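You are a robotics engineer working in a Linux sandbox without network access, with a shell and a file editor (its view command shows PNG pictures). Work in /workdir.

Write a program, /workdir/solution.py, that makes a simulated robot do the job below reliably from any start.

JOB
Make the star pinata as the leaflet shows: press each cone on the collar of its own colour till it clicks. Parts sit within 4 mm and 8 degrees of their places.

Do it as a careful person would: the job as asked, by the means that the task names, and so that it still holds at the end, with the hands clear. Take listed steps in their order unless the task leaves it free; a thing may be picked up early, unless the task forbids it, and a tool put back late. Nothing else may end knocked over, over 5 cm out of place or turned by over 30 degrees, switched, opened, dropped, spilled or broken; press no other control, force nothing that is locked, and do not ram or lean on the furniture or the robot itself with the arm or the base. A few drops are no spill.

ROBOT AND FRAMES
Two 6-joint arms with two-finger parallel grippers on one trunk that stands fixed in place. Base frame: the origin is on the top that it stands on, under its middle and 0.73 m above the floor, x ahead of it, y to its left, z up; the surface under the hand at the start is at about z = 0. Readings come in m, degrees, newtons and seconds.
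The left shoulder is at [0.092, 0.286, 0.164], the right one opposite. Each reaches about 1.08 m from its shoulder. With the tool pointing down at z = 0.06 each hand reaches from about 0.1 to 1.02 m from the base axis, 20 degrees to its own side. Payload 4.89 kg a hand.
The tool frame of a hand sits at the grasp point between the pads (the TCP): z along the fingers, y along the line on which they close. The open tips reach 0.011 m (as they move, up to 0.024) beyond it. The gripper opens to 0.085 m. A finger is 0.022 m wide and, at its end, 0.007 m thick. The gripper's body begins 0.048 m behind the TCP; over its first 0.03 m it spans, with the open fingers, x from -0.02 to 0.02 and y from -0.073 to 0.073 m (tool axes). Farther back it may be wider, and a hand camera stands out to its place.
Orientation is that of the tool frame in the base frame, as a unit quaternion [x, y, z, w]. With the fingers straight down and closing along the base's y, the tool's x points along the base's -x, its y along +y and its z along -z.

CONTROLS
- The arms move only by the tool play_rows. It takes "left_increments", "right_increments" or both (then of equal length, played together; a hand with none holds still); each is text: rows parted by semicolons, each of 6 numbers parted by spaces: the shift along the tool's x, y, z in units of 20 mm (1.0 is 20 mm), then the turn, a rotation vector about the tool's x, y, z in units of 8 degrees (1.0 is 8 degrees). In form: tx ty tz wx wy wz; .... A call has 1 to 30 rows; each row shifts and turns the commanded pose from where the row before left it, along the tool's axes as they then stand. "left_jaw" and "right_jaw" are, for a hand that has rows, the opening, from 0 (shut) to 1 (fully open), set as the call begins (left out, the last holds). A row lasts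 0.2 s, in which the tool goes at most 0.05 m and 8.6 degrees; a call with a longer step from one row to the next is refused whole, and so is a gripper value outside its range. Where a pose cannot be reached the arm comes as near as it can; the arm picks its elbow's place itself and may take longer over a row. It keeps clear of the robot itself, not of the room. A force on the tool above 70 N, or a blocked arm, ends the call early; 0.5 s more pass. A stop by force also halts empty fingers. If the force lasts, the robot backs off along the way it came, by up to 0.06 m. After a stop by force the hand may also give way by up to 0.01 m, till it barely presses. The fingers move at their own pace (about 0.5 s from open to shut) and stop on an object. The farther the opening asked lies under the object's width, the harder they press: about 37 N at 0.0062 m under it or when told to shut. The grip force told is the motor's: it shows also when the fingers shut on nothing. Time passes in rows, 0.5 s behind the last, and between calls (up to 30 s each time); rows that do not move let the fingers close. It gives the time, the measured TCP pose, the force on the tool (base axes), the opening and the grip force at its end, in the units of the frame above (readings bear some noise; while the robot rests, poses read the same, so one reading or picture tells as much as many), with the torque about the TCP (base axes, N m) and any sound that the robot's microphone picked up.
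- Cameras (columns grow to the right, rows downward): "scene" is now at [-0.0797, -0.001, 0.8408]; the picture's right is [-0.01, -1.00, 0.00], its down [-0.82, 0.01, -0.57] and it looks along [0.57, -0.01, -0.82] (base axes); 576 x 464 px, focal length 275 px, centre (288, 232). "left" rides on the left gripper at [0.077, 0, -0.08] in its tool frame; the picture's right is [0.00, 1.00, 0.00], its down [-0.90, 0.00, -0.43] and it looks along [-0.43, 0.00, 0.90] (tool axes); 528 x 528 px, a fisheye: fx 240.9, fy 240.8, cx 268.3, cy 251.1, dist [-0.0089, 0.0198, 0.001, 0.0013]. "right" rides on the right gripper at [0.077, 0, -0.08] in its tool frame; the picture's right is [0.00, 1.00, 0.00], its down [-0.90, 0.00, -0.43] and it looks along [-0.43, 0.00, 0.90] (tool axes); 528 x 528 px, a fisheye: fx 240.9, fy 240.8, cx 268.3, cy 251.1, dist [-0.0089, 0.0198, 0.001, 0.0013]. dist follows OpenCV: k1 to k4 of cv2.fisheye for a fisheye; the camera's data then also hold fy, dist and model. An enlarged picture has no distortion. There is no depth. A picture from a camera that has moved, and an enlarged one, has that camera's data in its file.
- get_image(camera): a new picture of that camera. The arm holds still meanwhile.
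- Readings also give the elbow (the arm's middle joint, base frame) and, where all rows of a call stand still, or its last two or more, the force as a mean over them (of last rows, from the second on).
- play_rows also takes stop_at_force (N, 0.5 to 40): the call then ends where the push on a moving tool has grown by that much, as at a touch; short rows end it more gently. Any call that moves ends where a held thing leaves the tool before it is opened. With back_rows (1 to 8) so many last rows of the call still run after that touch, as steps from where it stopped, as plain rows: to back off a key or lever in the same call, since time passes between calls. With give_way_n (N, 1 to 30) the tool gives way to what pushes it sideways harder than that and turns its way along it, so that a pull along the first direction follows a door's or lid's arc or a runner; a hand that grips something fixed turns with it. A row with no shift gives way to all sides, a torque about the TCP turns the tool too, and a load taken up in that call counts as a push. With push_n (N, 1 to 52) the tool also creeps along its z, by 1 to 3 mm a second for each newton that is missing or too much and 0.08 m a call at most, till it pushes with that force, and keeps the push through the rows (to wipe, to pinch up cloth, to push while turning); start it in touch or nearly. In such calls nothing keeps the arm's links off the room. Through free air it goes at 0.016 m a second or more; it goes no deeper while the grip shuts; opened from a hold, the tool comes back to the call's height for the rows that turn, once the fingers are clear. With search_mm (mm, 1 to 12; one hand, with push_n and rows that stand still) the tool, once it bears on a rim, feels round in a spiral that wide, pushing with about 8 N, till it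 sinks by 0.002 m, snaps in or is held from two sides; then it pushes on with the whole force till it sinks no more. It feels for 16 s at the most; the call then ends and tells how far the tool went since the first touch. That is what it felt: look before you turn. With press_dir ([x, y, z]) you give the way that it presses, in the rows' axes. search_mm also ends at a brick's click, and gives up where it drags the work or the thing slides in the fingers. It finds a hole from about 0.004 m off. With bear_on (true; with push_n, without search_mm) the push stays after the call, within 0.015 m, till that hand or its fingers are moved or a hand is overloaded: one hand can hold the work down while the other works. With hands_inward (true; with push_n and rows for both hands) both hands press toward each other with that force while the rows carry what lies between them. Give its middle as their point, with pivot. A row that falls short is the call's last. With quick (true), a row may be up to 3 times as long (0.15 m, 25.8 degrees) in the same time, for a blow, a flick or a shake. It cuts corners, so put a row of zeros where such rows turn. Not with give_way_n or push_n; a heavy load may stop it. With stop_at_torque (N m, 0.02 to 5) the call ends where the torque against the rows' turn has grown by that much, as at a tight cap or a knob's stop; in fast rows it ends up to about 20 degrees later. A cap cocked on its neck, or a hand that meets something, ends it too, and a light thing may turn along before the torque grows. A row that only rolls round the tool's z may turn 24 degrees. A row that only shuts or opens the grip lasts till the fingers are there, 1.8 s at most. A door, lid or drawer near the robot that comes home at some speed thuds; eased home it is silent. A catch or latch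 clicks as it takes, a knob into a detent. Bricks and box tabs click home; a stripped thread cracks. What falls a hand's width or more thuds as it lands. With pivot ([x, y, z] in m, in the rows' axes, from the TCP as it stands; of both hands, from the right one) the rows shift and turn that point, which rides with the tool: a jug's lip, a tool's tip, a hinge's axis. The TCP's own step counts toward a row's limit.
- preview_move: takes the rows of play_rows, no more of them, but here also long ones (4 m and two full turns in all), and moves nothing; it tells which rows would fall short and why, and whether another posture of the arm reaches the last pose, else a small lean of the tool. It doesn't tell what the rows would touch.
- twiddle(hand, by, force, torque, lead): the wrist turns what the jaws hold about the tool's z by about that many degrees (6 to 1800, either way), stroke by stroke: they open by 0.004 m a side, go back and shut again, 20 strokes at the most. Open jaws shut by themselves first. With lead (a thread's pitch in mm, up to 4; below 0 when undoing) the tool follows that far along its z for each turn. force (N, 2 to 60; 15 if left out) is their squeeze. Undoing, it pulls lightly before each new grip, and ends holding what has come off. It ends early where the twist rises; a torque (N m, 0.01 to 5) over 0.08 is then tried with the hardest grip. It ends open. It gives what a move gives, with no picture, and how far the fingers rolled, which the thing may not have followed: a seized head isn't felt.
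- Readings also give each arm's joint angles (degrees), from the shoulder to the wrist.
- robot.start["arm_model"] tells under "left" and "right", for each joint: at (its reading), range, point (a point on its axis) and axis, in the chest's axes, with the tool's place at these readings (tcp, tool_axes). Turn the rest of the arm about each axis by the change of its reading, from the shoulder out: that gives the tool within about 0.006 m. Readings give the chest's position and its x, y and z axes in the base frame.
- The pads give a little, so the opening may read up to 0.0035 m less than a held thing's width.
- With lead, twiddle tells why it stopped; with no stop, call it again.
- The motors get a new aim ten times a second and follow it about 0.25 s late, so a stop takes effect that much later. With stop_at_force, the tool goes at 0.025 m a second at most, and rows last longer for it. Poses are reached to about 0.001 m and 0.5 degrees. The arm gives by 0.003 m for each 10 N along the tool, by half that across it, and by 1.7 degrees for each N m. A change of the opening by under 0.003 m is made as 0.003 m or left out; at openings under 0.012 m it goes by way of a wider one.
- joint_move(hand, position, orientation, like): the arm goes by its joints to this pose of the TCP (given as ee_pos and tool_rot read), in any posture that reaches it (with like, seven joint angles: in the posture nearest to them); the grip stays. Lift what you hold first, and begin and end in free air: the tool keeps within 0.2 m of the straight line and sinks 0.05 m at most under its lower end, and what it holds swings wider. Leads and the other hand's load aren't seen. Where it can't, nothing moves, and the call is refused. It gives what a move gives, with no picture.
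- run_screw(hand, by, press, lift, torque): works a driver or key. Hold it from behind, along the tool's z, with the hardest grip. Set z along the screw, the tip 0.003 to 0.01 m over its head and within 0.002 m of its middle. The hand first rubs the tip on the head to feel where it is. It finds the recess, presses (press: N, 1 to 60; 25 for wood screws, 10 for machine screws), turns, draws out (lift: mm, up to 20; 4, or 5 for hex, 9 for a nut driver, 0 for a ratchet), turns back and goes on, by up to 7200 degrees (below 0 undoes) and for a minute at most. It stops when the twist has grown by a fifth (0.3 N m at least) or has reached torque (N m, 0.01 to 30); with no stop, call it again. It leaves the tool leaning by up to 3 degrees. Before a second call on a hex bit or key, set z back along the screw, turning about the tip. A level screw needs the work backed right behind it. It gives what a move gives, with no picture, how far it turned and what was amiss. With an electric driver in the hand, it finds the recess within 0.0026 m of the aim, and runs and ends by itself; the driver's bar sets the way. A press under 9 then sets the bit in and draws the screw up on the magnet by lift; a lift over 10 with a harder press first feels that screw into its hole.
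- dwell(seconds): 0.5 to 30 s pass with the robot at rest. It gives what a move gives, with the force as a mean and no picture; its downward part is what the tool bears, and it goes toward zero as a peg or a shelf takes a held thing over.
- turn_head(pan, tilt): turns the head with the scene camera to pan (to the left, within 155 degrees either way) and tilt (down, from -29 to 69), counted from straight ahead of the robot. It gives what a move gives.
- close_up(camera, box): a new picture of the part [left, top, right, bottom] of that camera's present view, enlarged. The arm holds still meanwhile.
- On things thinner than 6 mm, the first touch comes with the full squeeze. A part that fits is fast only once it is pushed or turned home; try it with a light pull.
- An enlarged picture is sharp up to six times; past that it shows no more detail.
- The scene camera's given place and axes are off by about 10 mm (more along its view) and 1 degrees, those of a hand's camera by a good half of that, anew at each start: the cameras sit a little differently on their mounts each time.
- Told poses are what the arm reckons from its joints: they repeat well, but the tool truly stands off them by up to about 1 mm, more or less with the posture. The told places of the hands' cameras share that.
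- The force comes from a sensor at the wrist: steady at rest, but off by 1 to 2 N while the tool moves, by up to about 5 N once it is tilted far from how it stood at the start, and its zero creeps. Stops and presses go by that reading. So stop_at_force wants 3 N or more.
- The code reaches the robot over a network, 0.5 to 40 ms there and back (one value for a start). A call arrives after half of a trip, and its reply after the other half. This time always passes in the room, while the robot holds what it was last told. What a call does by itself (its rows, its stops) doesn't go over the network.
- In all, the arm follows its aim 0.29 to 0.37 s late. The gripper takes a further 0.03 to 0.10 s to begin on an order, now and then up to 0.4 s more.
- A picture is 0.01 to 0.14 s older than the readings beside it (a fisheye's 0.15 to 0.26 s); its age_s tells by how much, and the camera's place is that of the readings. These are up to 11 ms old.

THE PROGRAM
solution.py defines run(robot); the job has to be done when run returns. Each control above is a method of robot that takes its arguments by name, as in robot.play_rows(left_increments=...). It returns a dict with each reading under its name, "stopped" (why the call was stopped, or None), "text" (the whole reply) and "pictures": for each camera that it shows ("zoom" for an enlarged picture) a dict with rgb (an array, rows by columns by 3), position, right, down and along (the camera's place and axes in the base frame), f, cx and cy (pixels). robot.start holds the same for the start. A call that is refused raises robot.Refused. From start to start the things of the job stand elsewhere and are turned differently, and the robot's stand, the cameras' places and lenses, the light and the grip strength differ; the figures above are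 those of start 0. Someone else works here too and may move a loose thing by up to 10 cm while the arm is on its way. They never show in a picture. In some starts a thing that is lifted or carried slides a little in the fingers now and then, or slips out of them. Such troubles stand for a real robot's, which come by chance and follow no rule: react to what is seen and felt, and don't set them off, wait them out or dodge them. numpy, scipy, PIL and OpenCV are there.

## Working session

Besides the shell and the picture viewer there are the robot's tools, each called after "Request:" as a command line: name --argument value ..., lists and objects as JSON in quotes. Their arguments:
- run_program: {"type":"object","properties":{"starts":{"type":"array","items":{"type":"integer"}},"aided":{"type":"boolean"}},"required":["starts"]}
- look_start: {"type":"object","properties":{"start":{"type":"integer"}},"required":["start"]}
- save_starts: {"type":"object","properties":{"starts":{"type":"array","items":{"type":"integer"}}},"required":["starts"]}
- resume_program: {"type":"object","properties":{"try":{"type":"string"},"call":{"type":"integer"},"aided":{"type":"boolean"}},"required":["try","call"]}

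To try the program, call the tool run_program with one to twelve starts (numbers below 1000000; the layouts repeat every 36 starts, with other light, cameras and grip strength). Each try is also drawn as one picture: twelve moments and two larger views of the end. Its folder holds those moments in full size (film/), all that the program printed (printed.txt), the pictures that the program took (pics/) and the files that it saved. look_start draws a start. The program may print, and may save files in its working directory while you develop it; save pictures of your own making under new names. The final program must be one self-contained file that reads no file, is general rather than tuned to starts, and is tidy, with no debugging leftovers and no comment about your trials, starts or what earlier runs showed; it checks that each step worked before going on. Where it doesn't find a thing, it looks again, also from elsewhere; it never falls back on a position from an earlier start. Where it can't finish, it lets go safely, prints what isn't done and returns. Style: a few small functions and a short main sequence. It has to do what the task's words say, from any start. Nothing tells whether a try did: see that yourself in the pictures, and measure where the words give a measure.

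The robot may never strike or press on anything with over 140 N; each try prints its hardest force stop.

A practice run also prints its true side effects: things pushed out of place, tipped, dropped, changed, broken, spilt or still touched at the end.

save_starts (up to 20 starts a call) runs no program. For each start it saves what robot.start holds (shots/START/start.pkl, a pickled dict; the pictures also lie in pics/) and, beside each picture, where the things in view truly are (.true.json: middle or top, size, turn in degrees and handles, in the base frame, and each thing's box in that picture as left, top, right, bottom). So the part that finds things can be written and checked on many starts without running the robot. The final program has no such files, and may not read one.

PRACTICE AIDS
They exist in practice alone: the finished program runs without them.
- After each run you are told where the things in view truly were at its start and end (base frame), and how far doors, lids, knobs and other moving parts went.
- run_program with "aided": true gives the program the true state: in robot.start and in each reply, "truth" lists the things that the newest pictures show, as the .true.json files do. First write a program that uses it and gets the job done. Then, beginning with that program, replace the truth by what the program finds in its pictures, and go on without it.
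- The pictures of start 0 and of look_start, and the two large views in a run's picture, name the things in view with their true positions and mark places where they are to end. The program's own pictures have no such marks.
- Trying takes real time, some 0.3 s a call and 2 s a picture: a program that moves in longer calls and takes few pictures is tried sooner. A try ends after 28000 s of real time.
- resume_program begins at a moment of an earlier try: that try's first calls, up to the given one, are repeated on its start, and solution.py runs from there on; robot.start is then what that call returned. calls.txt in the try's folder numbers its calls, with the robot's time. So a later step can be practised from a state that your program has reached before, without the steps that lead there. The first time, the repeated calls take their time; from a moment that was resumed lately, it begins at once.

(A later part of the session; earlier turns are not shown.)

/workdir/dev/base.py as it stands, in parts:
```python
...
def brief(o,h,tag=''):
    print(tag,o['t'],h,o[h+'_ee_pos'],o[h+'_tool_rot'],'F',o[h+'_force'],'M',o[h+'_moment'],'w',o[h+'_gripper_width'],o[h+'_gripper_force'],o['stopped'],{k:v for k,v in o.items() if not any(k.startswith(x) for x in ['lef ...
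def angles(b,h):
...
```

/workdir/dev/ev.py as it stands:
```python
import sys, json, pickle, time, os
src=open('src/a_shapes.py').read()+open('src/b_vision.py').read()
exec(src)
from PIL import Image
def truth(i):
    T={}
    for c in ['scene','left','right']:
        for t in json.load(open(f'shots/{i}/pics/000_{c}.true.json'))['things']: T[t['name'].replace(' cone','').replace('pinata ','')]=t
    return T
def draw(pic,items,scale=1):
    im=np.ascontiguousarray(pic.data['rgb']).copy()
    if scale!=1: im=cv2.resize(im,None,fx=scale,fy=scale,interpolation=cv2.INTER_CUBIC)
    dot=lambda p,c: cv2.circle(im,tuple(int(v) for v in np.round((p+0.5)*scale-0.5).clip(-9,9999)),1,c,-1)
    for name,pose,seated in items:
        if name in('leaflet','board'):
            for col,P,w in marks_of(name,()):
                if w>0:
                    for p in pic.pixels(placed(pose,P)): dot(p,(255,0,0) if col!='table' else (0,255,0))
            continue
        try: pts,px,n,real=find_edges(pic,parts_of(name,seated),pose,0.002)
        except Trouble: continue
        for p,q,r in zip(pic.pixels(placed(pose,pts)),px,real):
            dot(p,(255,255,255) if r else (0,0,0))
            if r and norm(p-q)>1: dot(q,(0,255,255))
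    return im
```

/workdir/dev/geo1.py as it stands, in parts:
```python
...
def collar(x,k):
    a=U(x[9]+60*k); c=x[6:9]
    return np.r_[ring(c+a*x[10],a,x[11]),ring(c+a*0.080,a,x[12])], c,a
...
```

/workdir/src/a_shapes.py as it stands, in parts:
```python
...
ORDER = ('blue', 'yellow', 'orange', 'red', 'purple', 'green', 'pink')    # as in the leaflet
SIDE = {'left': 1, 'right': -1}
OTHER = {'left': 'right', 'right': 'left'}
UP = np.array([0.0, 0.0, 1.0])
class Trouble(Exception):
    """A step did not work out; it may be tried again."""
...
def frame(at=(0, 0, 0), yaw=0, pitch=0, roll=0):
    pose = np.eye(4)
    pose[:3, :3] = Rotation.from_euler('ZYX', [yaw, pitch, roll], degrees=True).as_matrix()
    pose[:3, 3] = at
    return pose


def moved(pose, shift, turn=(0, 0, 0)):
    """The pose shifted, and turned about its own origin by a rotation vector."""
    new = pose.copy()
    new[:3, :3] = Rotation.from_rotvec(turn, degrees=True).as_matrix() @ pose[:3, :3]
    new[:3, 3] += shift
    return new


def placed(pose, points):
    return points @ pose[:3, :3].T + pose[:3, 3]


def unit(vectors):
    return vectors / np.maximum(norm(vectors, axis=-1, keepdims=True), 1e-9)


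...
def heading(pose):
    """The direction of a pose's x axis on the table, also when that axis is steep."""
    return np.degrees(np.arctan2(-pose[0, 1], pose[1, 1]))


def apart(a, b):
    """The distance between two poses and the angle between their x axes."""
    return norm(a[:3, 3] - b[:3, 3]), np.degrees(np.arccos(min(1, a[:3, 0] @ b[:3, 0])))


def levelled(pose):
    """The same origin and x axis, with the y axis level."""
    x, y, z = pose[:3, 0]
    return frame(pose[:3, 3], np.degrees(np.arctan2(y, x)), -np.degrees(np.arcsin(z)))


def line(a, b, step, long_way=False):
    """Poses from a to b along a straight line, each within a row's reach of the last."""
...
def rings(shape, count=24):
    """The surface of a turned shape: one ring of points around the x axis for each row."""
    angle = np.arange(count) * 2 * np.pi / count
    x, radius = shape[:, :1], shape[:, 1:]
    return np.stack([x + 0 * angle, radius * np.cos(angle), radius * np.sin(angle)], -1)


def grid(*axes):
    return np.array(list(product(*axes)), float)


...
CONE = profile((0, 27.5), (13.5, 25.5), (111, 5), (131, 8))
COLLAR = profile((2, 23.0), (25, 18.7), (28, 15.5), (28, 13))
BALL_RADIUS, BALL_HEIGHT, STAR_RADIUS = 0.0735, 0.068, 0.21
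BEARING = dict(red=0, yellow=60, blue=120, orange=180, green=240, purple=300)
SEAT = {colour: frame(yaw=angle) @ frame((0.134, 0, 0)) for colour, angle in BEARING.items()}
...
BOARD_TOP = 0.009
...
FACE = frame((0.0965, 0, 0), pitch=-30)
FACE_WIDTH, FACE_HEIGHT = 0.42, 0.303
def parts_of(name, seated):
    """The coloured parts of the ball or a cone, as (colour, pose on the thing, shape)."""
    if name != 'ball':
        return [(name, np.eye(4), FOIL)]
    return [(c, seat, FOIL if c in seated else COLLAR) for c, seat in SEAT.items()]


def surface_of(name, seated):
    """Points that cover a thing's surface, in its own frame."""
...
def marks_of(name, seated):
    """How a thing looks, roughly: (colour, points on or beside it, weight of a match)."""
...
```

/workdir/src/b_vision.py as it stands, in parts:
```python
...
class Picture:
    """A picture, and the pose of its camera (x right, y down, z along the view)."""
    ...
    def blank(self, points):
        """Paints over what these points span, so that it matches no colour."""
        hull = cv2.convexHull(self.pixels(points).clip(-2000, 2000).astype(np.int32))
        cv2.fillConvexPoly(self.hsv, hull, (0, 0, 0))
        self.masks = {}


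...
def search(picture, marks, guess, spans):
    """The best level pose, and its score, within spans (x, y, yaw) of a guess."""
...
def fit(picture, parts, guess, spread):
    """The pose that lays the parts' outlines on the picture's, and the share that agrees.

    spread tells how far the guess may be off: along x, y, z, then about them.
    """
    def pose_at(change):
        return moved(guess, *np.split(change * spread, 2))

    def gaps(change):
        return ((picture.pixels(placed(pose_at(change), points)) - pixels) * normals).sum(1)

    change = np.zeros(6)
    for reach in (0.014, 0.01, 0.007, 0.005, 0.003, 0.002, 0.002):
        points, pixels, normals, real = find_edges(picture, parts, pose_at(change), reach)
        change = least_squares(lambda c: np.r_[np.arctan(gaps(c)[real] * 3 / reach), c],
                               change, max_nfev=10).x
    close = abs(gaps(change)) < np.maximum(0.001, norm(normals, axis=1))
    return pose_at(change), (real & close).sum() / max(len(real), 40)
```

View /workdir/m.png

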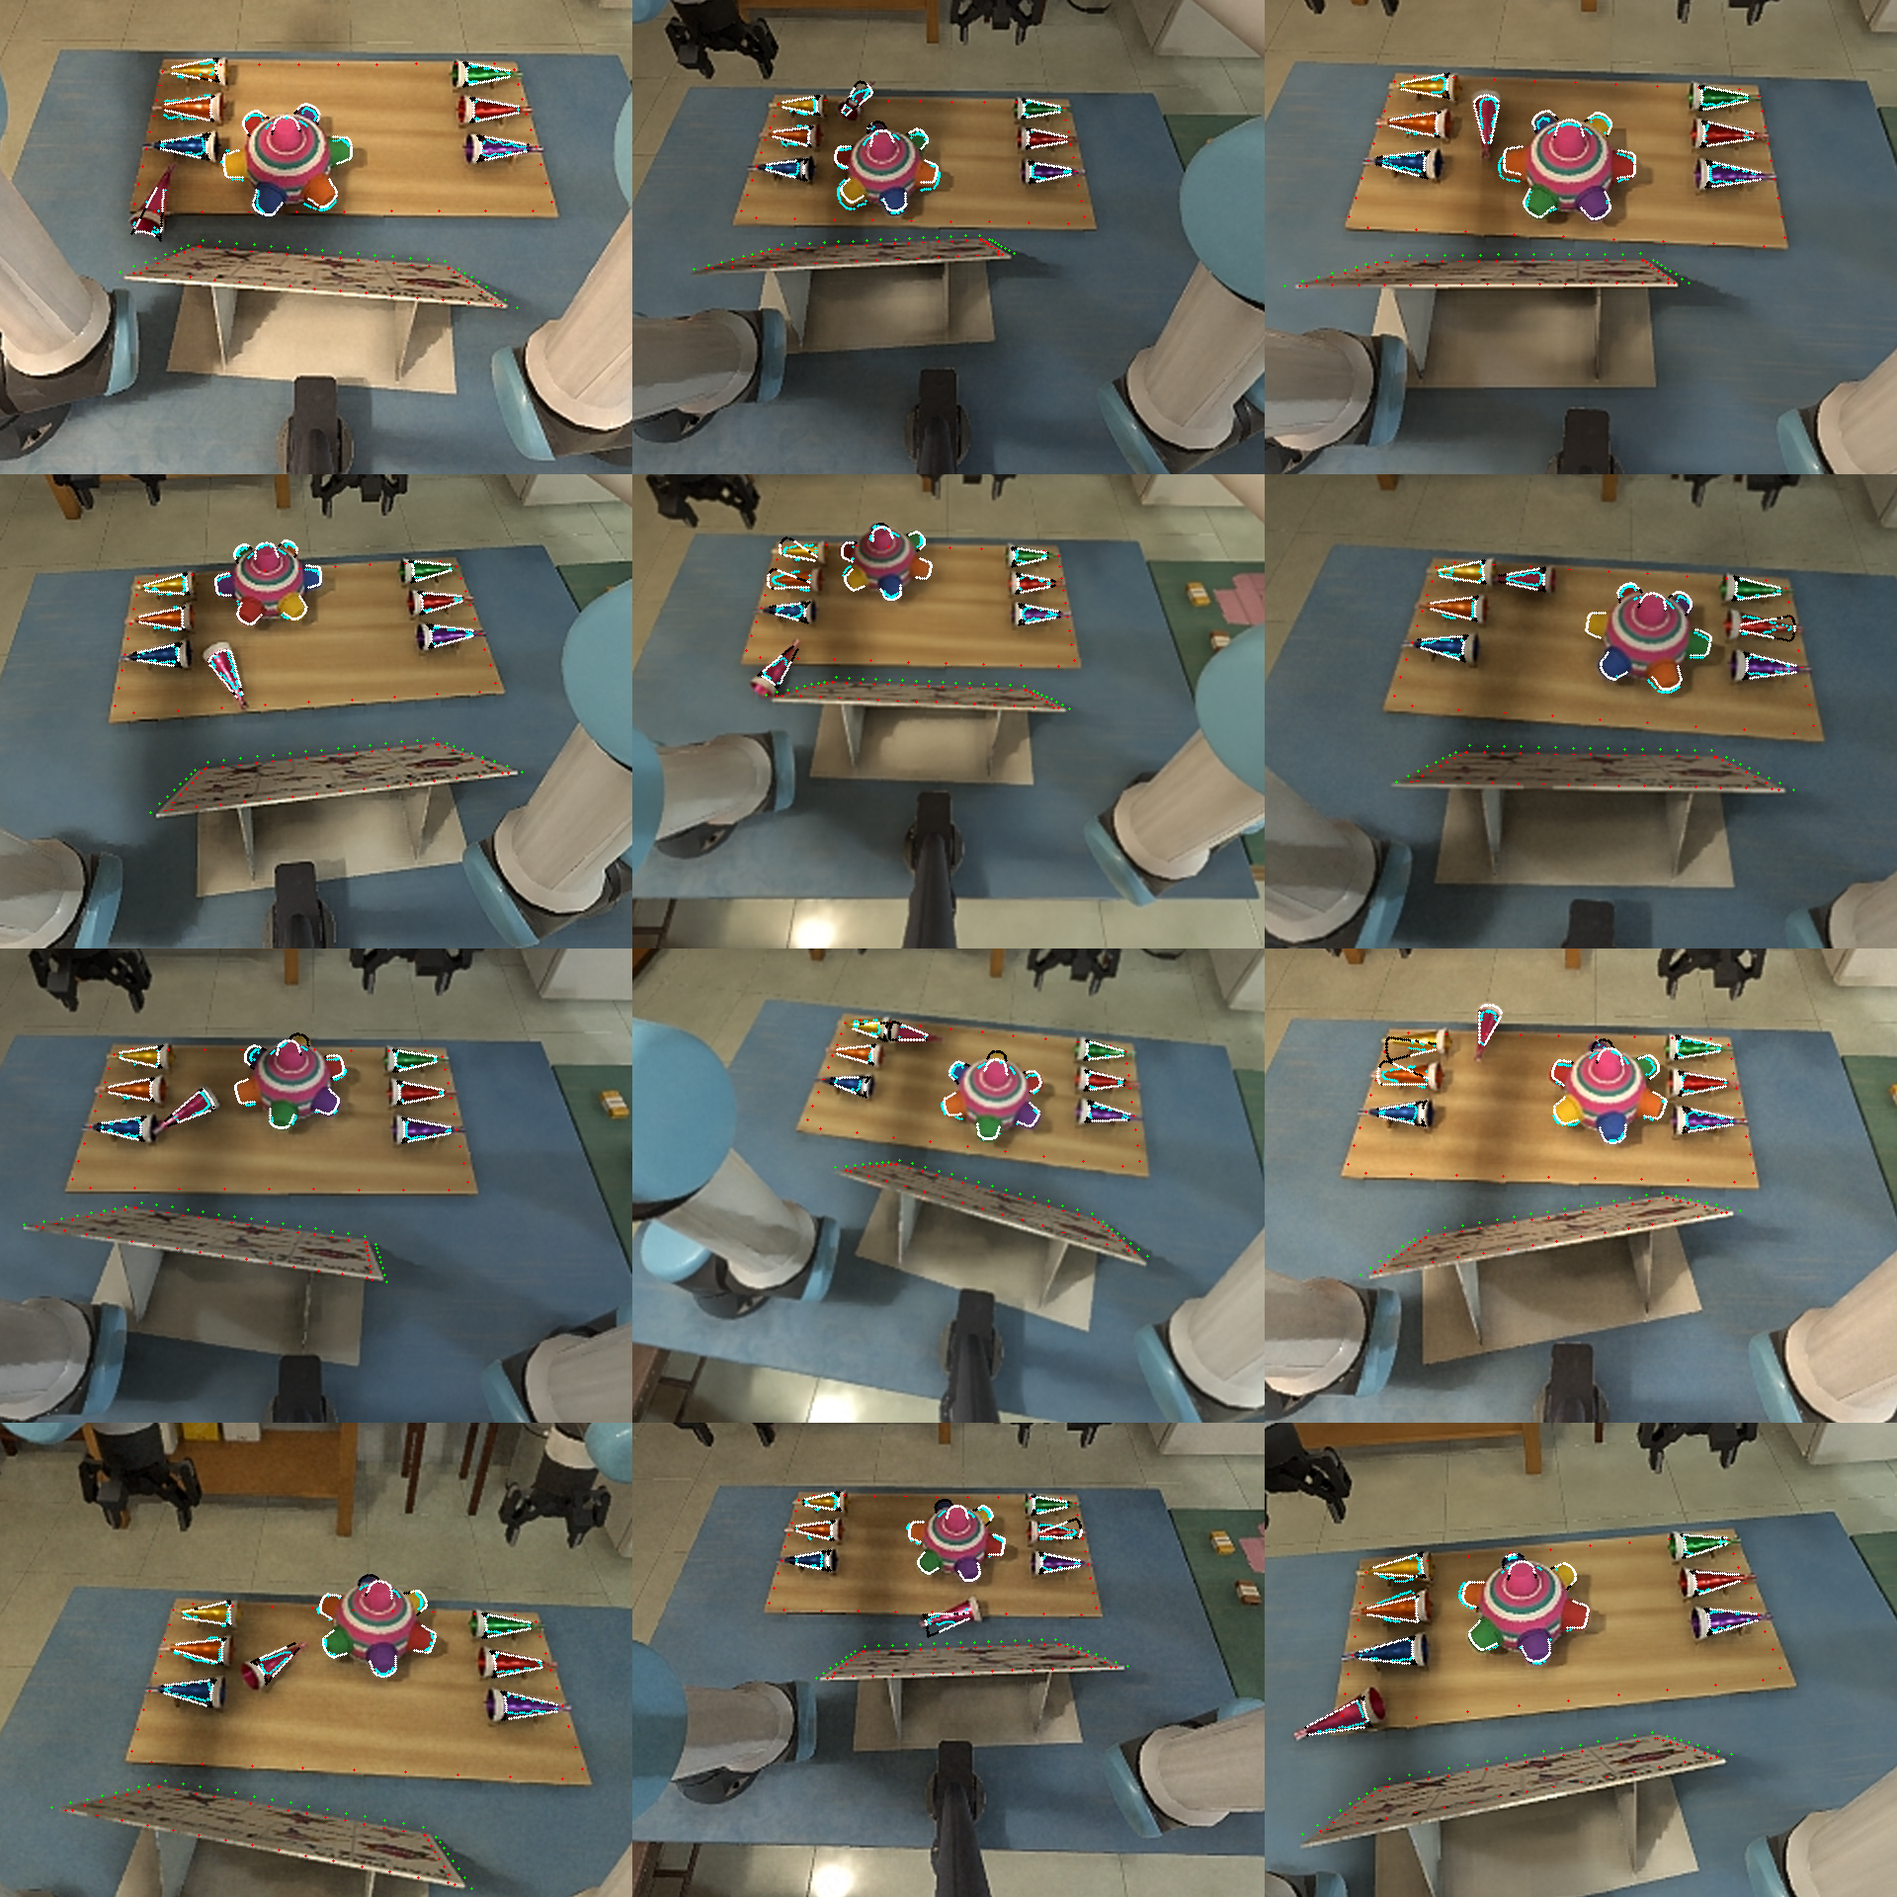

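```bash
cd /workdir; python3 - <<'E'
s=open('src/b_vision.py').read()
s=s.replace("""    spread tells how far the guess may be off: along x, y, z, then about them.
    \"\"\"
    def pose_at(change):
        return moved(guess, *np.split(change * spread, 2))
""","""    spread tells how far the guess may be off: along its own x, y, z, then about them.
    \"\"\"
    def pose_at(change):
        return guess @ moved(np.eye(4), *np.split(change * spread, 2))
""")
open('src/b_vision.py','w').write(s)
E
cat > src/c_cell.py <<'E'
# ---------------------------------------------------------------- the robot

DOWN = frame(pitch=180)    # fingers down, camera on the side of -x
MAST = grid([-0.03, 0.03], [-0.03, 0.03], np.arange(0, 0.9, 0.02))
# Spheres (x, y, z, radius) in the tool's frame: camera, the box opposite, palm, knuckles.
GRIPPER = np.array([(0.075, 0, -0.09, 0.026), (-0.035, 0, -0.096, 0.022), (0, 0, -0.075, 0.026),
                    (0, 0.042, -0.06, 0.022), (0, -0.042, -0.06, 0.022)])


def arm_spheres(hand, tool):
    """Spheres that cover an arm, and a measure of its room to the limits of its joints."""
    side, axis = SIDE[hand], tool[:3, 2]
    base = np.array([0.06, 0.42 * side, 0.164])
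    wrist = tool[:3, 3] - 0.242 * axis
    x, y, _ = wrist - base
    pan = np.arctan2(y, x) + side * np.arcsin(min(1, 0.134 / np.hypot(x, y)))
    out = np.array([np.cos(pan), np.sin(pan), 0])
    inward = side * np.cross(out, UP)
    link = unit(side * np.cross(inward, axis))
    knee = wrist - 0.1 * link
    ahead, above = (knee - base) @ out, (knee - base) @ UP
    span = np.hypot(ahead, above)
    rise = np.arctan2(above, ahead) + np.arccos(min(1, (0.027 + span ** 2) / (0.85 * span)))
    shoulder = base + 0.138 * inward
    elbow = shoulder + 0.425 * (np.cos(rise) * out + np.sin(rise) * UP)
    chain = [shoulder, elbow, elbow - 0.131 * inward, knee - 0.127 * inward, knee, wrist,
             tool[:3, 3] - 0.125 * axis]
    centres = np.vstack([np.linspace(a, b, int(norm(b - a) / 0.03) + 2) for a, b in zip(chain, chain[1:])])
    roll = np.degrees(np.arccos(np.clip(-tool[:3, 0] @ link, -1, 1)))
    room = min(span - 0.19, 0.79 - span, np.hypot(x, y) - 0.16, (168 - roll) * 0.005)
    return np.c_[centres, np.full(len(centres), 0.048)], room


class Cell:
    """The robot, with what it knows about the things before it."""

    def __init__(self, robot):
        self.robot, self.reading, self.heard = robot, dict(robot.start), ''
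        self.things, self.seated, self.held = {}, [], {}
        self.mounts = {camera: np.eye(4) for camera in robot.start['pictures']}
        self.first_tool = {hand: self.tool(hand) for hand in SIDE}

    def tool(self, hand):
        pose = frame(self.reading[hand + '_ee_pos'])
        pose[:3, :3] = Rotation.from_quat(self.reading[hand + '_tool_rot']).as_matrix()
        return pose

    def force(self, hand):
        return np.array(self.reading[hand + '_force'])

    def opening(self, hand):
        return self.reading[hand + '_gripper_width']

    def surface(self, name):
        return placed(self.things[name], surface_of(name, self.seated))

    def photo(self, camera, points=None):
        """A new picture: the whole view, or the part with these points, enlarged."""
        if points is None:
            return Picture(self.robot.get_image(camera=camera)['pictures'][camera], self.mounts[camera])
        first = Picture(self.robot.start['pictures'][camera], self.mounts[camera])
        if camera in SIDE:
            points = placed(self.first_tool[camera] @ inv(self.tool(camera)), points)
        pixels = first.pixels(points).clip(20, np.array(first.hsv.shape[1::-1]) - 20)
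        box = np.r_[pixels.min(0) - 12, pixels.max(0) + 12].astype(int).tolist()
        return Picture(self.robot.close_up(camera=camera, box=box)['pictures']['zoom'], self.mounts[camera])

    def play(self, hand, path=(), opening=None, **options):
        """Leads a hand through these poses and lets it settle. Tells why it stopped, if it did."""
        poses = [self.tool(hand), *path]
        steps = [inv(a) @ b for a, b in zip(poses, poses[1:])] + [np.eye(4)] * 2
        rows = [np.r_[s[:3, 3] / 0.02, Rotation.from_matrix(s[:3, :3]).as_rotvec(degrees=True) / 8]
                for s in steps]
        if opening is not None:
            options[hand + '_jaw'] = float(np.clip(opening / 0.085, 0, 1))
        for part in np.array_split(rows, (len(rows) + 29) // 30):
            options[hand + '_increments'] = '; '.join(' '.join(f'{v:.4f}' for v in row) for row in part)
            reply = self.robot.play_rows(**options)
            self.reading.update(reply)
            self.heard += str(reply.get('heard') or '')
            if reply['stopped']:
                break
        return reply['stopped']

    def follow(self, hand, path, opening=None):
        stopped = self.play(hand, path, opening)
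        distance, angle = apart(self.tool(hand), path[-1])
        if stopped or distance > 0.008 or angle > 4:
            raise Trouble(f'the {hand} hand did not get there ({stopped or "out of reach"})')

    def move(self, hand, goal, step=0.02):
        self.follow(hand, line(self.tool(hand), goal, step))

    def shift(self, hand, by, step=0.02):
        return self.play(hand, line(self.tool(hand), moved(self.tool(hand), by), step))

    def feel(self, hand, goal):
        """Goes to the goal gently, ending at a touch. Tells how far short it stayed."""
        self.play(hand, line(self.tool(hand), goal, 0.005), stop_at_force=6)
        return apart(self.tool(hand), goal)[0]

    def clearance(self, hand, opening=None, without=()):
        """A function that tells how far the arm stays from everything over some tool poses."""
        carried = [name for name, _ in self.held.values()]
        names = set(self.things) - {'board', *without, *carried}
        tree = cKDTree(np.vstack([MAST] + [self.surface(name) for name in names]))
        other, _ = arm_spheres(OTHER[hand], self.tool(OTHER[hand]))
        other = np.vstack([other, np.c_[placed(self.tool(OTHER[hand]), GRIPPER[:, :3]), GRIPPER[:, 3]]])
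        half = (opening or self.opening(hand)) / 2 + 0.006
        local = np.vstack([GRIPPER, grid([0], [-half, half], [0.01, -0.01, -0.03], [0.011])])
        if hand in self.held:
            cone = placed(self.held[hand][1], rings(CONE, 8)[::3].reshape(-1, 3))
            local = np.vstack([local, np.c_[cone, np.full(len(cone), 0.003)]])

        def at(tool):
            arm, room = arm_spheres(hand, tool)
            spheres = np.vstack([arm, np.c_[placed(tool, local[:, :3]), local[:, 3]]])
            centres, radii = spheres[:, :3], spheres[:, 3]
            gaps = np.minimum(tree.query(centres)[0], (cdist(centres, other[:, :3]) - other[:, 3]).min(1))
            over_board = (centres[:, 2] - radii - BOARD_TOP)[radii > 0.02]
            return min(room, (gaps - radii).min(), over_board.min())
        return lambda *tools: min(map(at, tools))

    def travel(self, hand, goal, opening=None):
        """Goes up, across and down to the goal, as low as is safe."""
        start, clear = self.tool(hand), self.clearance(hand, opening)
        wanted, best = min(0.02, clear(start, goal) - 0.003), (-1, None)
        step = 0.02 if hand in self.held else 0.035
        for rise, long_way in product((0, 0.025, 0.05, 0.08, 0.12, 0.17), (False, True)):
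            top = max(start[2, 3], goal[2, 3]) + rise
            up, over = [moved(pose, (top - pose[2, 3]) * UP) for pose in (start, goal)]
            path = line(start, up, step) + line(up, over, step, long_way) + line(over, goal, step)
            best = max(best, (clear(*path) - 0.002 * long_way, path), key=lambda pair: pair[0])
            if best[0] >= wanted:
                break
        if best[0] < min(wanted, 0) - 0.01:
            raise Trouble(f'the {hand} hand has no clear way')
        self.follow(hand, best[1], opening)


def choose(options, clearance, enough=0.015):
    """The first option with enough clearance, or else the one with the most."""
    return max(options, key=lambda option: min(clearance(option), enough))


E
cat > src/d_seeing.py <<'E'
# ---------------------------------------------------------------- finding things

# Where each kind of thing may be: the middle, and the spans in x, y and yaw.
RANGE = dict(board=(frame((0.52, 0, BOARD_TOP)), (0.12, 0.2, 6)),
             leaflet=(frame((0.2, 0, 0)), (0.1, 0.24, 24)),
             ball=(frame((0.53, 0, BALL_HEIGHT)), (0.22, 0.34, 180)),
             cone=(frame((0.5, 0, 0.03)), (0.3, 0.66, 180)))
# How far a guess may be off, as fit takes it.
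STANDING = (0.01, 0.01, 0.002, 0.5, 0.5, 8)
LYING = (0.01, 0.01, 0.004, 0, 5, 10)
GRIPPED = (0.008, 0.003, 0.006, 0, 10, 3)
UNKNOWN = (0.01, 0.01, 0.01, 3, 3, 8)


def spot(cell, picture, name, near=None, spread=None):
    """The pose of a thing in a picture, or None. With near, only that close to where it was."""
    guess, spans = RANGE.get(name, RANGE['cone'])
    if near:
        guess, spans = cell.things[name], (near, near, 180)
    pose, score = search(picture, marks_of(name, cell.seated), guess, spans)
    if score < 0.4 or name in ('board', 'leaflet'):
        return pose if score > 0.5 else None
    guesses = [pose] if name == 'ball' else [pose @ frame(yaw=yaw, pitch=4) for yaw in (0, 180)]
    spread = spread or (STANDING if name == 'ball' else LYING)
    pose, share = max((fit(picture, parts_of(name, cell.seated), guess, spread) for guess in guesses),
                      key=lambda pair: pair[1])
    return pose if share > 0.35 else None


def spot_all(cell, picture, names):
    """Notes where this picture shows the things. Returns the names that it does not show."""
    missing = []
    for name in names:
        if name in ORDER and 'ball' in cell.things:
            picture.blank(placed(cell.things['ball'], BALL_TOP))
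        pose = spot(cell, picture, name)
        if pose is None:
            missing.append(name)
        else:
            cell.things[name] = pose
    return missing


def survey(cell):
    """Finds the ball and the loose cones from above, and from the hands if need be."""
    names = ['ball'] + [colour for colour in ORDER if colour not in cell.seated]
    table = placed(cell.things['board'], grid([-0.24, 0.24], [-0.55, 0.55], [0]))
    names = spot_all(cell, cell.photo('scene', table), names)
    for camera in ('left', 'right', 'scene'):
        if names:
            names = spot_all(cell, cell.photo(camera), names)
    return names


def look_at(cell, hand, name, spread=None):
    """Measures a thing from close by. Tells whether it is still where it was thought to be."""
    before = cell.things[name]
    extent = placed(before, grid([-0.08, 0.095], [-0.06, 0.06], [0]))
    picture = cell.photo(hand, cell.surface(name) if name == 'ball' else extent)
    if name != 'ball':
        picture.blank(placed(cell.things['ball'], BALL_TOP))
    pose = spot(cell, picture, name, 0.036, spread)
    if pose is not None:
        cell.things[name] = pose
    elif spot_all(cell, cell.photo(hand), [name]):
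        raise Trouble(f'the {name} one is not in sight')
    distance, angle = apart(before, cell.things[name])
    return pose is not None and distance < 0.015 and angle < 12


def view_of_ball(cell, hand, turn):
    """A clear pose that shows the hand's camera the ball, with the wrist turned this far."""
    ball = cell.things['ball'][:3, 3]
    bearing = np.degrees(np.arctan2(ball[1] - 0.42 * SIDE[hand], ball[0]))
    views = [frame(ball, bearing + swing, -tilt) @ frame(yaw=turn) @ DOWN @ frame((-0.02, 0, -distance))
             for tilt, swing, distance in product((0, 15, 30, 45), (0, -30, 30), (0.17, 0.21))]
    return choose(views, cell.clearance(hand), 0.04)


def sight_ball(cell, camera):
    """The camera's told pose, and the collars' places in the camera's frame."""
    picture = cell.photo(camera, cell.things['ball'][:3, 3] + 0.14 * unit(grid(*[(-1, 0, 1)] * 3)))
    pose = spot(cell, picture, 'ball', 0.06, UNKNOWN)
    if pose is None:
        raise Trouble('the ball is not in sight')
    return camera, picture.pose, placed(inv(picture.pose) @ pose, COLLAR_ENDS)


def calibrate(cell):
    """Works out how each camera really sits, from several views of the ball."""
    cameras, sightings = list(cell.mounts), [sight_ball(cell, 'scene')]
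    for hand in SIDE:
        rest(cell, OTHER[hand])
        for turn in (-80, 0, 80):
            cell.travel(hand, view_of_ball(cell, hand, turn * SIDE[hand]), 0.085)
            sightings.append(sight_ball(cell, hand))

    def unpack(values):
        errors = values[3:].reshape(3, 2, 3) * [[0.008], [1]]
        ball = moved(cell.things['ball'], [*values[:2] / 100, BALL_HEIGHT - cell.things['ball'][2, 3]],
                     values[2] * UP)
        return frame(ball[:3, 3], heading(ball)), {c: moved(np.eye(4), *e) for c, e in zip(cameras, errors)}

    def gaps(values):
        ball, errors = unpack(values)
        return np.ravel([placed(told @ errors[camera], seen) - placed(ball, COLLAR_ENDS)
                         for camera, told, seen in sightings])

    values = least_squares(lambda v: np.r_[gaps(v) / 0.002, v[3:]], np.zeros(21)).x
    if gaps(values).std() > 0.002:
        raise Trouble('the views of the ball disagree')
    cell.things['ball'], errors = unpack(values)
    cell.mounts = {camera: cell.mounts[camera] @ errors[camera] for camera in cameras}


E
cat > src/e_steps.py <<'E'
# ---------------------------------------------------------------- handling things

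# The grip for pressing: the fingers lean toward the tip, so the camera sees mouth and collar.
GRIP = frame(pitch=30) @ DOWN
OPEN = 0.066


def raised(pose, by=0.07):
    return moved(pose, by * UP)


def workplace(cell):
    """Where the ball is worked on: between the cradles, in line with a gap between them."""
    return cell.things['board'][:3, 3] + [0.075, 0, BALL_HEIGHT - BOARD_TOP]


def nearer_hand(cell, name):
    return 'left' if cell.things[name][1, 3] > workplace(cell)[1] else 'right'


def rest(cell, hand):
    """Takes a hand out of the way, above its own side."""
    side = SIDE[hand]
    poses = [frame((x, y * side, 0.26), 90 * side, lean) @ DOWN
             for lean, y, x in product((30, 0), (0.38, 0.33, 0.43), (0.54, 0.46, 0.6))]
    goal = choose(poses, cell.clearance(hand), 0.025)
    if apart(cell.tool(hand), goal)[0] > 0.01:
        cell.travel(hand, goal)


def grasp(cell, hand, grip, width, leeway=0.004):
    """Lowers the open hand to a grip and closes it, no harder than needed, on a thing this wide."""
    cell.move(hand, moved(grip, -0.04 * grip[:3, 2] if grip[2, 3] > 0.2 else 0.04 * UP))
    short = cell.feel(hand, grip)
    if short > leeway:
        raise Trouble(f'the {hand} hand met something')
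    if short > 0.002:
        cell.shift(hand, 0.003 * UP)
    for squeeze in (0.007, 0.011, 0.015):
        cell.play(hand, [cell.tool(hand)] * 2, max(0, width - squeeze))
        if cell.reading[hand + '_gripper_force'] > 15:
            break
    if not width / 2 < cell.opening(hand) < width + 0.012 or cell.reading[hand + '_gripper_force'] < 10:
        raise Trouble(f'the {hand} hand has no grip')


def let_go(cell, hand, way=UP):
    """Opens the hand and draws it clear."""
    cell.play(hand, [cell.tool(hand)] * 2, max(OPEN, cell.opening(hand)))
    cell.held.pop(hand, None)
    cell.shift(hand, 0.07 * way)


def relax(cell, hand, idle):
    """Gives way until the hand no longer presses."""
    for _ in range(8):
        load = cell.force(hand) - idle
        if norm(load) < 3:
            return
        cell.shift(hand, load * 0.0003)


def carry_leaflet(cell, goal):
    """Takes the leaflet stand by its top edge and slides it to the goal."""
    def clearance(option):
        hand, grip = option
        at, to = cell.things['leaflet'] @ grip, goal @ grip
        return min(around[hand](at, at @ back), free[hand](*line(at, to, 0.04), to @ back))

    back = frame((0, 0, -0.06))
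    grips = [FACE @ frame((-0.003, along, FACE_HEIGHT - 0.012), roll=lean) @ frame(yaw=yaw) @ DOWN
             for along, lean, yaw in product((0, -0.05, 0.05, -0.1, 0.1, -0.15, 0.15),
                                             (0, -20, 20, -40, 40), (90, -90))]
    around = {hand: cell.clearance(hand, 0.085) for hand in SIDE}
    free = {hand: cell.clearance(hand, 0.085, ['leaflet']) for hand in SIDE}
    hand, grip = choose([(hand, grip) for grip in grips for hand in SIDE], clearance)
    cell.travel(hand, cell.things['leaflet'] @ grip @ back, 0.085)
    grasp(cell, hand, cell.things['leaflet'] @ grip, 0.005)
    cell.move(hand, raised(cell.tool(hand), 0.003))
    cell.move(hand, raised(goal @ grip, 0.003), 0.008)
    cell.move(hand, goal @ grip)
    cell.things['leaflet'] = goal
    let_go(cell, hand, -cell.tool(hand)[:3, 2])
    rest(cell, hand)


def place_leaflet(cell, goal):
    """Gets the leaflet stand to the goal, unless it stands there."""
    if spot_all(cell, cell.photo('scene'), ['leaflet']):
        raise Trouble('the leaflet is not in sight')
    distance, angle = apart(cell.things['leaflet'], goal)
    if distance > 0.012 or angle > 5:
        carry_leaflet(cell, goal)
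        spot_all(cell, cell.photo('scene'), ['leaflet'])
        if apart(cell.things['leaflet'], goal)[0] > 0.015:
            raise Trouble('the leaflet did not follow')


def leaflet_in_way(cell):
    """Whether an arm would brush the leaflet stand at the far cradles or at the ball."""
    places = [(hand, workplace(cell) + [x, y * side, z]) for hand, side in SIDE.items()
              for x, y, z in ((0.045, 0.28, -0.03), (0, 0.1, 0), (0, 0.2, 0))]
    arms = np.vstack([arm_spheres(hand, frame(at, 90 * SIDE[hand]) @ GRIP)[0] for hand, at in places])
    return (cdist(arms[:, :3], cell.surface('leaflet')).min(1) - arms[:, 3]).min() < 0.015


def best_grip(cell, hand, colour, grips):
    """The first of these grips on a loose cone that is clear, and its clearance."""
    cone, clear = levelled(cell.things[colour]), cell.clearance(hand, OPEN, [colour])

    def clearance(grip):
        return clear(*[raised(cone @ grip, by) for by in (0, 0.035, 0.07)])
    grip = choose(grips, clearance, 0.008)
    return grip, clearance(grip)


def measure_held(cell, hand, picture):
    """Notes how the cone lies in the fingers."""
    colour, in_hand = cell.held[hand]
    pose, share = fit(picture, parts_of(colour, ()), cell.tool(hand) @ in_hand, GRIPPED)
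    if share < 0.3:
        raise Trouble(f'the {colour} cone is not in the hand as it should be')
    cell.held[hand] = colour, inv(cell.tool(hand)) @ pose


def pick_up(cell, hand, colour, grips):
    """Takes a loose cone with the best of these grips and lifts it clear."""
    for _ in range(4):
        grip, _ = best_grip(cell, hand, colour, grips)
        cell.travel(hand, raised(levelled(cell.things[colour]) @ grip), OPEN)
        if look_at(cell, hand, colour):
            break
    else:
        raise Trouble(f'the {colour} cone does not keep still')
    cone = levelled(cell.things[colour])
    grasp(cell, hand, cone @ grip, 0.0365 - 0.38 * grip[0, 3], leeway=0.014)
    tool = cell.tool(hand)
    cell.held[hand] = colour, inv(tool) @ cone
    # A cone that reaches into another's mouth is drawn out along its axis first.
    clear, axis = cell.clearance(hand), unit(cone[:3, 0] * [1, 1, 0])
    ways = [moved(tool, slide * axis + 0.003 * UP) for slide in (0, -0.02, 0.02, -0.04, 0.04)]
    way = choose(ways, lambda way: clear(*line(way, raised(way, 0.05), 0.01)), 0.003)
    cell.follow(hand, line(tool, way, 0.01) + line(way, raised(way, 0.05), 0.01))
    measure_held(cell, hand, cell.photo(hand, placed(cell.tool(hand) @ cell.held[hand][1], MOUTH_VIEW)))


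def put_aside(cell, hand):
    """Lays the held cone on the table beside the board, where it is easy to take again."""
    colour, in_hand = cell.held[hand]
    board, clear = cell.things['board'][:3, 3] * [1, 1, 0], cell.clearance(hand, OPEN)
    places = [frame(board + [x, 0.45 * SIDE[hand], 0.02], yaw, 10)
              for x, yaw in product((0.02, -0.1, 0.1), (0, -20, 20))]
    place = choose(places, lambda place: clear(place @ inv(in_hand), place @ GRIP))
    cell.travel(hand, raised(place @ inv(in_hand), 0.03))
    cell.feel(hand, raised(place @ inv(in_hand), -0.004))
    cell.things[colour] = cell.tool(hand) @ in_hand
    let_go(cell, hand)


def move_aside(cell, colour):
    """Takes a cone by any grip that is clear, and lays it beside the board."""
    grips = [frame((along, 0, 0), pitch=lean) @ frame(yaw=yaw) @ DOWN for along, lean, yaw
             in product((0, -0.012, 0.012), (30, 10, -10, -30, 45, -45), (0, 180))]
    near = nearer_hand(cell, colour)
    hand = choose([near, OTHER[near]], lambda hand: best_grip(cell, hand, colour, grips)[1], 0.002)
    pick_up(cell, hand, colour, grips)
    put_aside(cell, hand)
    rest(cell, hand)


def turn_ball(cell, hand, goal):
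    """Takes the ball by its top collar and sets it to the goal."""
    def ends(yaw):
        grip = frame((0, 0, 0.087), yaw) @ DOWN
        ball = frame(cell.things['ball'][:3, 3], heading(cell.things['ball']))
        return ball @ grip, goal @ grip

    for _ in range(3):
        clear = cell.clearance(hand, OPEN, ['ball'])
        yaw = choose(range(0, 360, 20), lambda yaw: clear(*line(*ends(yaw), 0.04)), 0.05)
        cell.travel(hand, raised(ends(yaw)[0], 0.09), OPEN)
        if look_at(cell, hand, 'ball'):
            break
    else:
        raise Trouble('the ball does not keep still')
    start, end = ends(yaw)
    grasp(cell, hand, start, 0.043)
    lift = 0.005 if apart(start, end)[0] > 0.015 else 0
    up = raised(start, lift + end[2, 3] - start[2, 3])
    there = moved(up, (end - up)[:3, 3] * [1, 1, 0])
    cell.follow(hand, line(start, up, 0.005) + line(up, there, 0.012)
                + line(there, raised(end, lift), 0.012) + [end])
    cell.things['ball'] = goal
    let_go(cell, hand)


def hold_ball(cell, hand, colour):
    """Turns the collar of this colour toward the other hand and grips the ball opposite it."""
    goal = frame(workplace(cell), -90 * SIDE[hand] - BEARING[colour])
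    opposite = next(c for c in BEARING if BEARING[c] == (BEARING[colour] + 180) % 360)
    inward, width = (0.019, 0.044) if opposite in cell.seated else (0.036, 0.044)
    grip = SEAT[opposite] @ frame((-inward, 0, 0)) @ GRIP

    def in_place():
        distance, angle = apart(cell.things['ball'], goal)
        return distance < 0.01 and angle < 4

    for _ in range(3):
        if not in_place():
            turn_ball(cell, hand, goal)
        cell.travel(hand, raised(cell.things['ball'] @ grip, 0.1), OPEN)
        if look_at(cell, hand, 'ball') and in_place():
            return grasp(cell, hand, cell.things['ball'] @ grip, width)
    raise Trouble('the ball does not stay in place')


def line_up(cell, hand, roll):
    """Brings the held cone before its collar, until a picture shows both on one axis."""
    colour = cell.held[hand][0]
    before = SEAT[colour] @ frame((0.04, 0, 0), roll=roll)
    cell.travel(hand, cell.things['ball'] @ before @ inv(cell.held[hand][1]))
    for _ in range(3):
        picture = cell.photo(hand, placed(cell.things['ball'] @ before, MOUTH_VIEW))
        measure_held(cell, hand, picture)
        ball, share = fit(picture, [(colour, SEAT[colour], COLLAR)], cell.things['ball'], NUDGED)
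        if share < 0.3:
            raise Trouble(f'the {colour} collar is not before the cone')
        cell.things['ball'] = ball
        goal = ball @ before @ inv(cell.held[hand][1])
        distance, angle = apart(cell.tool(hand), goal)
        cell.move(hand, goal, 0.005)
        if distance < 0.004 and angle < 4:
            return


def push_home(cell, hand):
    """Pushes the lined-up cone onto its collar. Tells whether it clicked."""
    outward = (cell.things['ball'] @ SEAT[cell.held[hand][0]])[:3, 0]
    start, idle, cell.heard = cell.tool(hand), cell.force(hand), ''
    on_collar = cell.feel(hand, moved(start, -0.038 * outward)) < 0.02
    for _ in range(20 * on_collar):
        load = cell.force(hand) - idle
        if 'snap' in cell.heard or load @ outward > 55:
            break
        sideways = load - (load @ outward) * outward
        cell.shift(hand, 0.0001 * sideways - 0.0025 * outward)
    relax(cell, hand, idle)
    if 'snap' not in cell.heard:
        cell.move(hand, start, 0.005)
    return 'snap' in cell.heard


def check_seat(cell, hand, colour):
    """Looks whether a cone sits on its collar as it should."""
    seat = cell.things['ball'] @ SEAT[colour]
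    picture = cell.photo(hand, np.vstack([cell.surface('ball'), placed(seat, rings(CONE)[-1])]))
    ball, _ = fit(picture, parts_of('ball', cell.seated + [colour]), cell.things['ball'], STANDING)
    cone, share = fit(picture, parts_of(colour, ()), ball @ SEAT[colour], GRIPPED)
    distance, angle = apart(cone, ball @ SEAT[colour])
    if share < 0.3 or distance > 0.004 or angle > 8:
        raise Trouble(f'the {colour} cone does not sit right')
    cell.things['ball'] = ball
    cell.seated.append(colour)
    del cell.things[colour]


def clear_the_way(cell, colour):
    """Moves aside the cones that the turning star would sweep, or that hinder a grip."""
    for name in reversed([name for name in ORDER if name in cell.things]):
        points = cell.surface(name) - workplace(cell)
        swept = norm(points[:, :2], axis=1).min() < STAR_RADIUS
        on_board = name == 'pink' and abs(points[:, 1]).mean() < 0.4
        hindered = name == colour and best_grip(cell, nearer_hand(cell, name), name, [GRIP])[1] < -0.003
        if swept or on_board or hindered:
            move_aside(cell, name)


def fit_cone(cell, colour):
    """Presses one cone onto its collar."""
    if colour in survey(cell):
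        raise Trouble(f'the {colour} cone is nowhere to be seen')
    clear_the_way(cell, colour)
    hand, roll = nearer_hand(cell, colour), 0
    if colour != 'pink':
        hold_ball(cell, OTHER[hand], colour)
    pick_up(cell, hand, colour, [GRIP])
    if colour == 'pink':
        seat, clear = cell.things['ball'] @ SEAT[colour] @ frame((0.04, 0, 0)), cell.clearance(hand, None, ['ball'])
        roll = choose(range(0, 360, 15), lambda r: clear(seat @ frame(roll=r) @ GRIP), 0.06)
    for _ in range(3):
        line_up(cell, hand, roll)
        if push_home(cell, hand):
            break
    else:
        raise Trouble(f'the {colour} cone does not click')
    let_go(cell, hand, UP if colour != 'pink' else -cell.tool(hand)[:3, 2])
    check_seat(cell, hand, colour)
    if colour != 'pink':
        let_go(cell, OTHER[hand])
    for hand in SIDE:
        rest(cell, hand)


def get_ready(cell):
    """Finds everything and calibrates the cameras."""
    if spot_all(cell, cell.photo('scene'), ['board', 'leaflet']) or 'ball' in survey(cell):
        raise Trouble('the board, the leaflet or the ball is not in sight')
    calibrate(cell)
    rest(cell, 'right')
    spot_all(cell, cell.photo('scene'), ['board', 'leaflet'])


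def recover(cell):
    """Frees both hands after a step went wrong, and takes them out of the way."""
    for hand in SIDE:
        if hand in cell.held and cell.reading[hand + '_gripper_force'] > 10:
            put_aside(cell, hand)
        elif cell.tool(hand)[2, 3] < 0.2 or cell.opening(hand) < 0.06:
            let_go(cell, hand)
    for hand in SIDE:
        rest(cell, hand)


def attempt(cell, step, *arguments):
    """Tries a step several times. Tells whether it worked."""
    for _ in range(4):
        try:
            step(cell, *arguments)
            return True
        except (Trouble, cell.robot.Refused) as trouble:
            print('Trouble:', trouble)
            recover(cell)
    return False


def run(robot):
    cell = Cell(robot)
    if attempt(cell, get_ready):
        home = cell.things['leaflet']
        if leaflet_in_way(cell):
            attempt(cell, place_leaflet, frame((0.19, 0, 0)))
        for colour in ORDER:
            if not attempt(cell, fit_cone, colour):
                break
        if not attempt(cell, place_leaflet, home):
            print('Not done: the leaflet is not back in its place.')
    missing = [colour for colour in ORDER if colour not in cell.seated]
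    print('Not done: ' + ', '.join(missing) if missing else 'The star is complete.')
E
python3 - <<'E'
s=open('/workdir/src/d_seeing.py').read()
s=s.replace("""UNKNOWN = (0.01, 0.01, 0.01, 3, 3, 8)
""","""NUDGED = (0.004, 0.004, 0.001, 0.3, 0.3, 2)
UNKNOWN = (0.01, 0.01, 0.01, 3, 3, 8)
COLLAR_ENDS = np.array([placed(seat, np.array([-0.027, 0, 0])) for seat in SEAT.values()])
BALL_TOP = np.vstack([0.078 * unit(grid(*[(-1, -0.4, 0.4, 1)] * 3)), placed(SEAT['pink'], rings(COLLAR)[-3])])
MOUTH_VIEW = grid([-0.1, 0.035], [-0.04, 0.04], [0])
""")
open('/workdir/src/d_seeing.py','w').write(s)
E
cat > dev/fake.py <<'E'
"""kinematic dry run with true poses: prints clearances of the whole sequence"""
import sys, json, pickle, time, glob
exec(''.join(open(f).read() for f in sorted(glob.glob('src/[a-e]_*.py'))))
class Fake:
    class Refused(Exception): pass
    def __init__(s,i): s.start=pickle.load(open(f'shots/{i}/start.pkl','rb'))
log=[]
def play(self,hand,path=(),opening=None,**o):
    if len(path):
        self.reading[hand+'_ee_pos']=path[-1][:3,3]; self.reading[hand+'_tool_rot']=Rotation.from_matrix(path[-1][:3,:3]).as_quat()
    if opening is not None: self.reading[hand+'_gripper_width']=opening+0.005; self.reading[hand+'_gripper_force']=20
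    self.heard+='snap'; self.rows=getattr(self,'rows',0)+len(path)+4.5
Cell.play=play; Cell.photo=lambda *a:None
_tr=Cell.travel
def travel(self,hand,goal,opening=None):
    clear=self.clearance(hand,opening); f=self.follow
    def follow(h,path,op=None):
        c=clear(*path)
        if c<0.006: log.append('%s:%s %.0f/%.0f'%(sys._getframe(3).f_code.co_name,hand[0],c*1000,clear(goal)*1000))
        f(h,path,op)
    self.follow=follow
    try: _tr(self,hand,goal,opening)
    finally: del self.follow
Cell.travel=travel
_ch=choose
def choose(options,clearance,enough=0.015):
    o=_ch(options,clearance,enough); c=clearance(o); n=sys._getframe(1).f_code.co_name
    if c<min(enough,0.008) or n=='carry_leaflet': log.append('%s? %.0f'%(n,c*1000))
    return o
look_at=lambda *a:True
measure_held=lambda *a:None
survey=lambda c:[]
_spot_all=spot_all
def fit(p,parts,g,s): return g,1
for i in map(int,sys.argv[1:]):
    log.clear(); r=Fake(i); cell=Cell(r); t0=time.time()
    cell.things=pickle.load(open('dev/layouts.pkl','rb'))[i]
    try:
        for hand in SIDE:
            rest(cell,OTHER[hand])
            for turn in (-80,0,80): cell.travel(hand,view_of_ball(cell,hand,turn*SIDE[hand]),0.085)
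        rest(cell,'right'); home=cell.things['leaflet']; w=leaflet_in_way(cell)
        if w: carry_leaflet(cell,frame((0.19,0,0)))
        for c in ORDER: log.append('['+c[0]+']'); fit_cone(cell,c)
        if w: carry_leaflet(cell,home)
    except Trouble as t: log.append('TROUBLE %s'%t)
    print(i,'%.0fs cpu %.0fs sim'%(time.time()-t0,cell.rows*0.2),' '.join(log),flush=True)
E
cat > dev/mklay.py <<'E'
exec(open('dev/ev.py').read())
L={}
for i in range(36):
    s=pickle.load(open(f'shots/{i}/start.pkl','rb')); T=truth(i)
    pic=Picture(s['pictures']['scene'],np.eye(4)); th={}
    b,_=search(pic,marks_of('ball',()),frame((0.53,0.02,0.068)),(0.22,0.3,180)); off=b[:3,3]-T['ball']['centre']
    pic.blank(placed(b,surface_of('ball',())))
    th['ball']=frame(T['ball']['centre'],T['ball']['yaw'])
    c=(np.array(T['red']['centre'])+T['orange']['centre'])/2; th['board']=frame((c[0]-0.03,c[1],0.009))
    if 'leaflet' in T: l=T['leaflet']; th['leaflet']=frame((*l['centre'][:2],0),l['yaw']-90)
    else: th['leaflet']=moved(search(pic,marks_of('leaflet',()),frame((0.2,0,0)),(0.1,0.2,24))[0],-off*0.6*[1,1,0])
    for n in ORDER[:6]:
        sg=np.sign(T[n]['centre'][1]-c[1]); th[n]=frame(T[n]['centre'],90*sg)@frame((-0.0104,0,0))
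    p,_=search(pic,marks_of('pink',()),frame(T['pink']['centre']+off),(0.03,0.03,180))
    p,sh=max((fit(pic,parts_of('pink',()),p@frame(yaw=y,pitch=4),(0.01,0.01,0.004,0,5,10)) for y in (0,180)),key=lambda a:a[1])
    th['pink']=frame(T['pink']['centre'],heading(p),8)@frame((-0.0104,0,0))
    print(i,np.round(th['pink'][:3,3],3),round(heading(p)),T['pink']['yaw'],T['pink'].get('tilt'),round(sh,2))
    L[i]=th
pickle.dump(L,open('dev/layouts.pkl','wb'))
E
python3 dev/mklay.py
```

```text
0 [0.372 0.271 0.026] -11 -9.0 97 0.52
1 [0.692 0.208 0.024] -38 -18.0 101 0.43
2 [0.579 0.212 0.028] -166 -173.0 98 0.57
3 [0.408 0.101 0.028] 2 -156.0 98 0.47
4 [0.336 0.335 0.023] -18 -21.0 94 0.58
5 [0.653 0.164 0.029] 94 154.0 96 0.34
6 [0.52  0.224 0.029] 123 60.0 96 0.43
7 [0.65  0.219 0.027] -94 -16.0 99 0.47
8 [0.699 0.208 0.026] 172 175.0 97 0.51
9 [0.546 0.097 0.028] -31 -44.0 98 0.54
10 [0.345 0.004 0.023] 110 103.0 102 0.59
11 [0.372 0.299 0.024] 99 153.0 102 0.7
12 [0.367 0.14  0.028] -94 -91.0 98 0.49
13 [0.316 0.145 0.025] -38 31.0 96 0.54
14 [0.399 0.217 0.028] -106 -95.0 98 0.49
15 [0.475 0.118 0.028] 127 123.0 98 0.43
16 [0.412 0.135 0.028] -139 -134.0 98 0.51
17 [ 0.582 -0.005  0.028] 107 101.0 98 0.36
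18 [0.37  0.336 0.024] 151 93.0 102 0.59
19 [0.729 0.102 0.02 ] -86 -60.0 111 0.29
20 [0.347 0.342 0.024] -24 -31.0 94 0.81
21 [0.334 0.027 0.023] -50 -142.0 94 0.78
22 [0.402 0.361 0.028] -116 -119.0 98 0.39
23 [0.345 0.353 0.023] -104 -103.0 102 0.74
24 [0.576 0.205 0.028] -55 -64.0 98 0.72
25 [0.605 0.174 0.028] -38 -45.0 98 0.64
26 [0.435 0.118 0.028] -31 -41.0 98 0.58
27 [0.349 0.25  0.024] -37 28.0 95 0.76
28 [0.324 0.157 0.031] -171 -150.0 95 0.6
29 [0.357 0.362 0.025] -42 -4.0 96 0.69
30 [0.642 0.159 0.028] -25 -40.0 98 0.51
31 [0.357 0.156 0.023] 128 78.0 102 0.77
32 [0.596 0.124 0.028] -167 -167.0 98 0.6
33 [0.373 0.265 0.024] 167 167.0 102 0.84
34 [0.38  0.238 0.028] -69 -79.0 98 0.81
35 [0.471 0.114 0.029] 107 16.0 96 0.28
```

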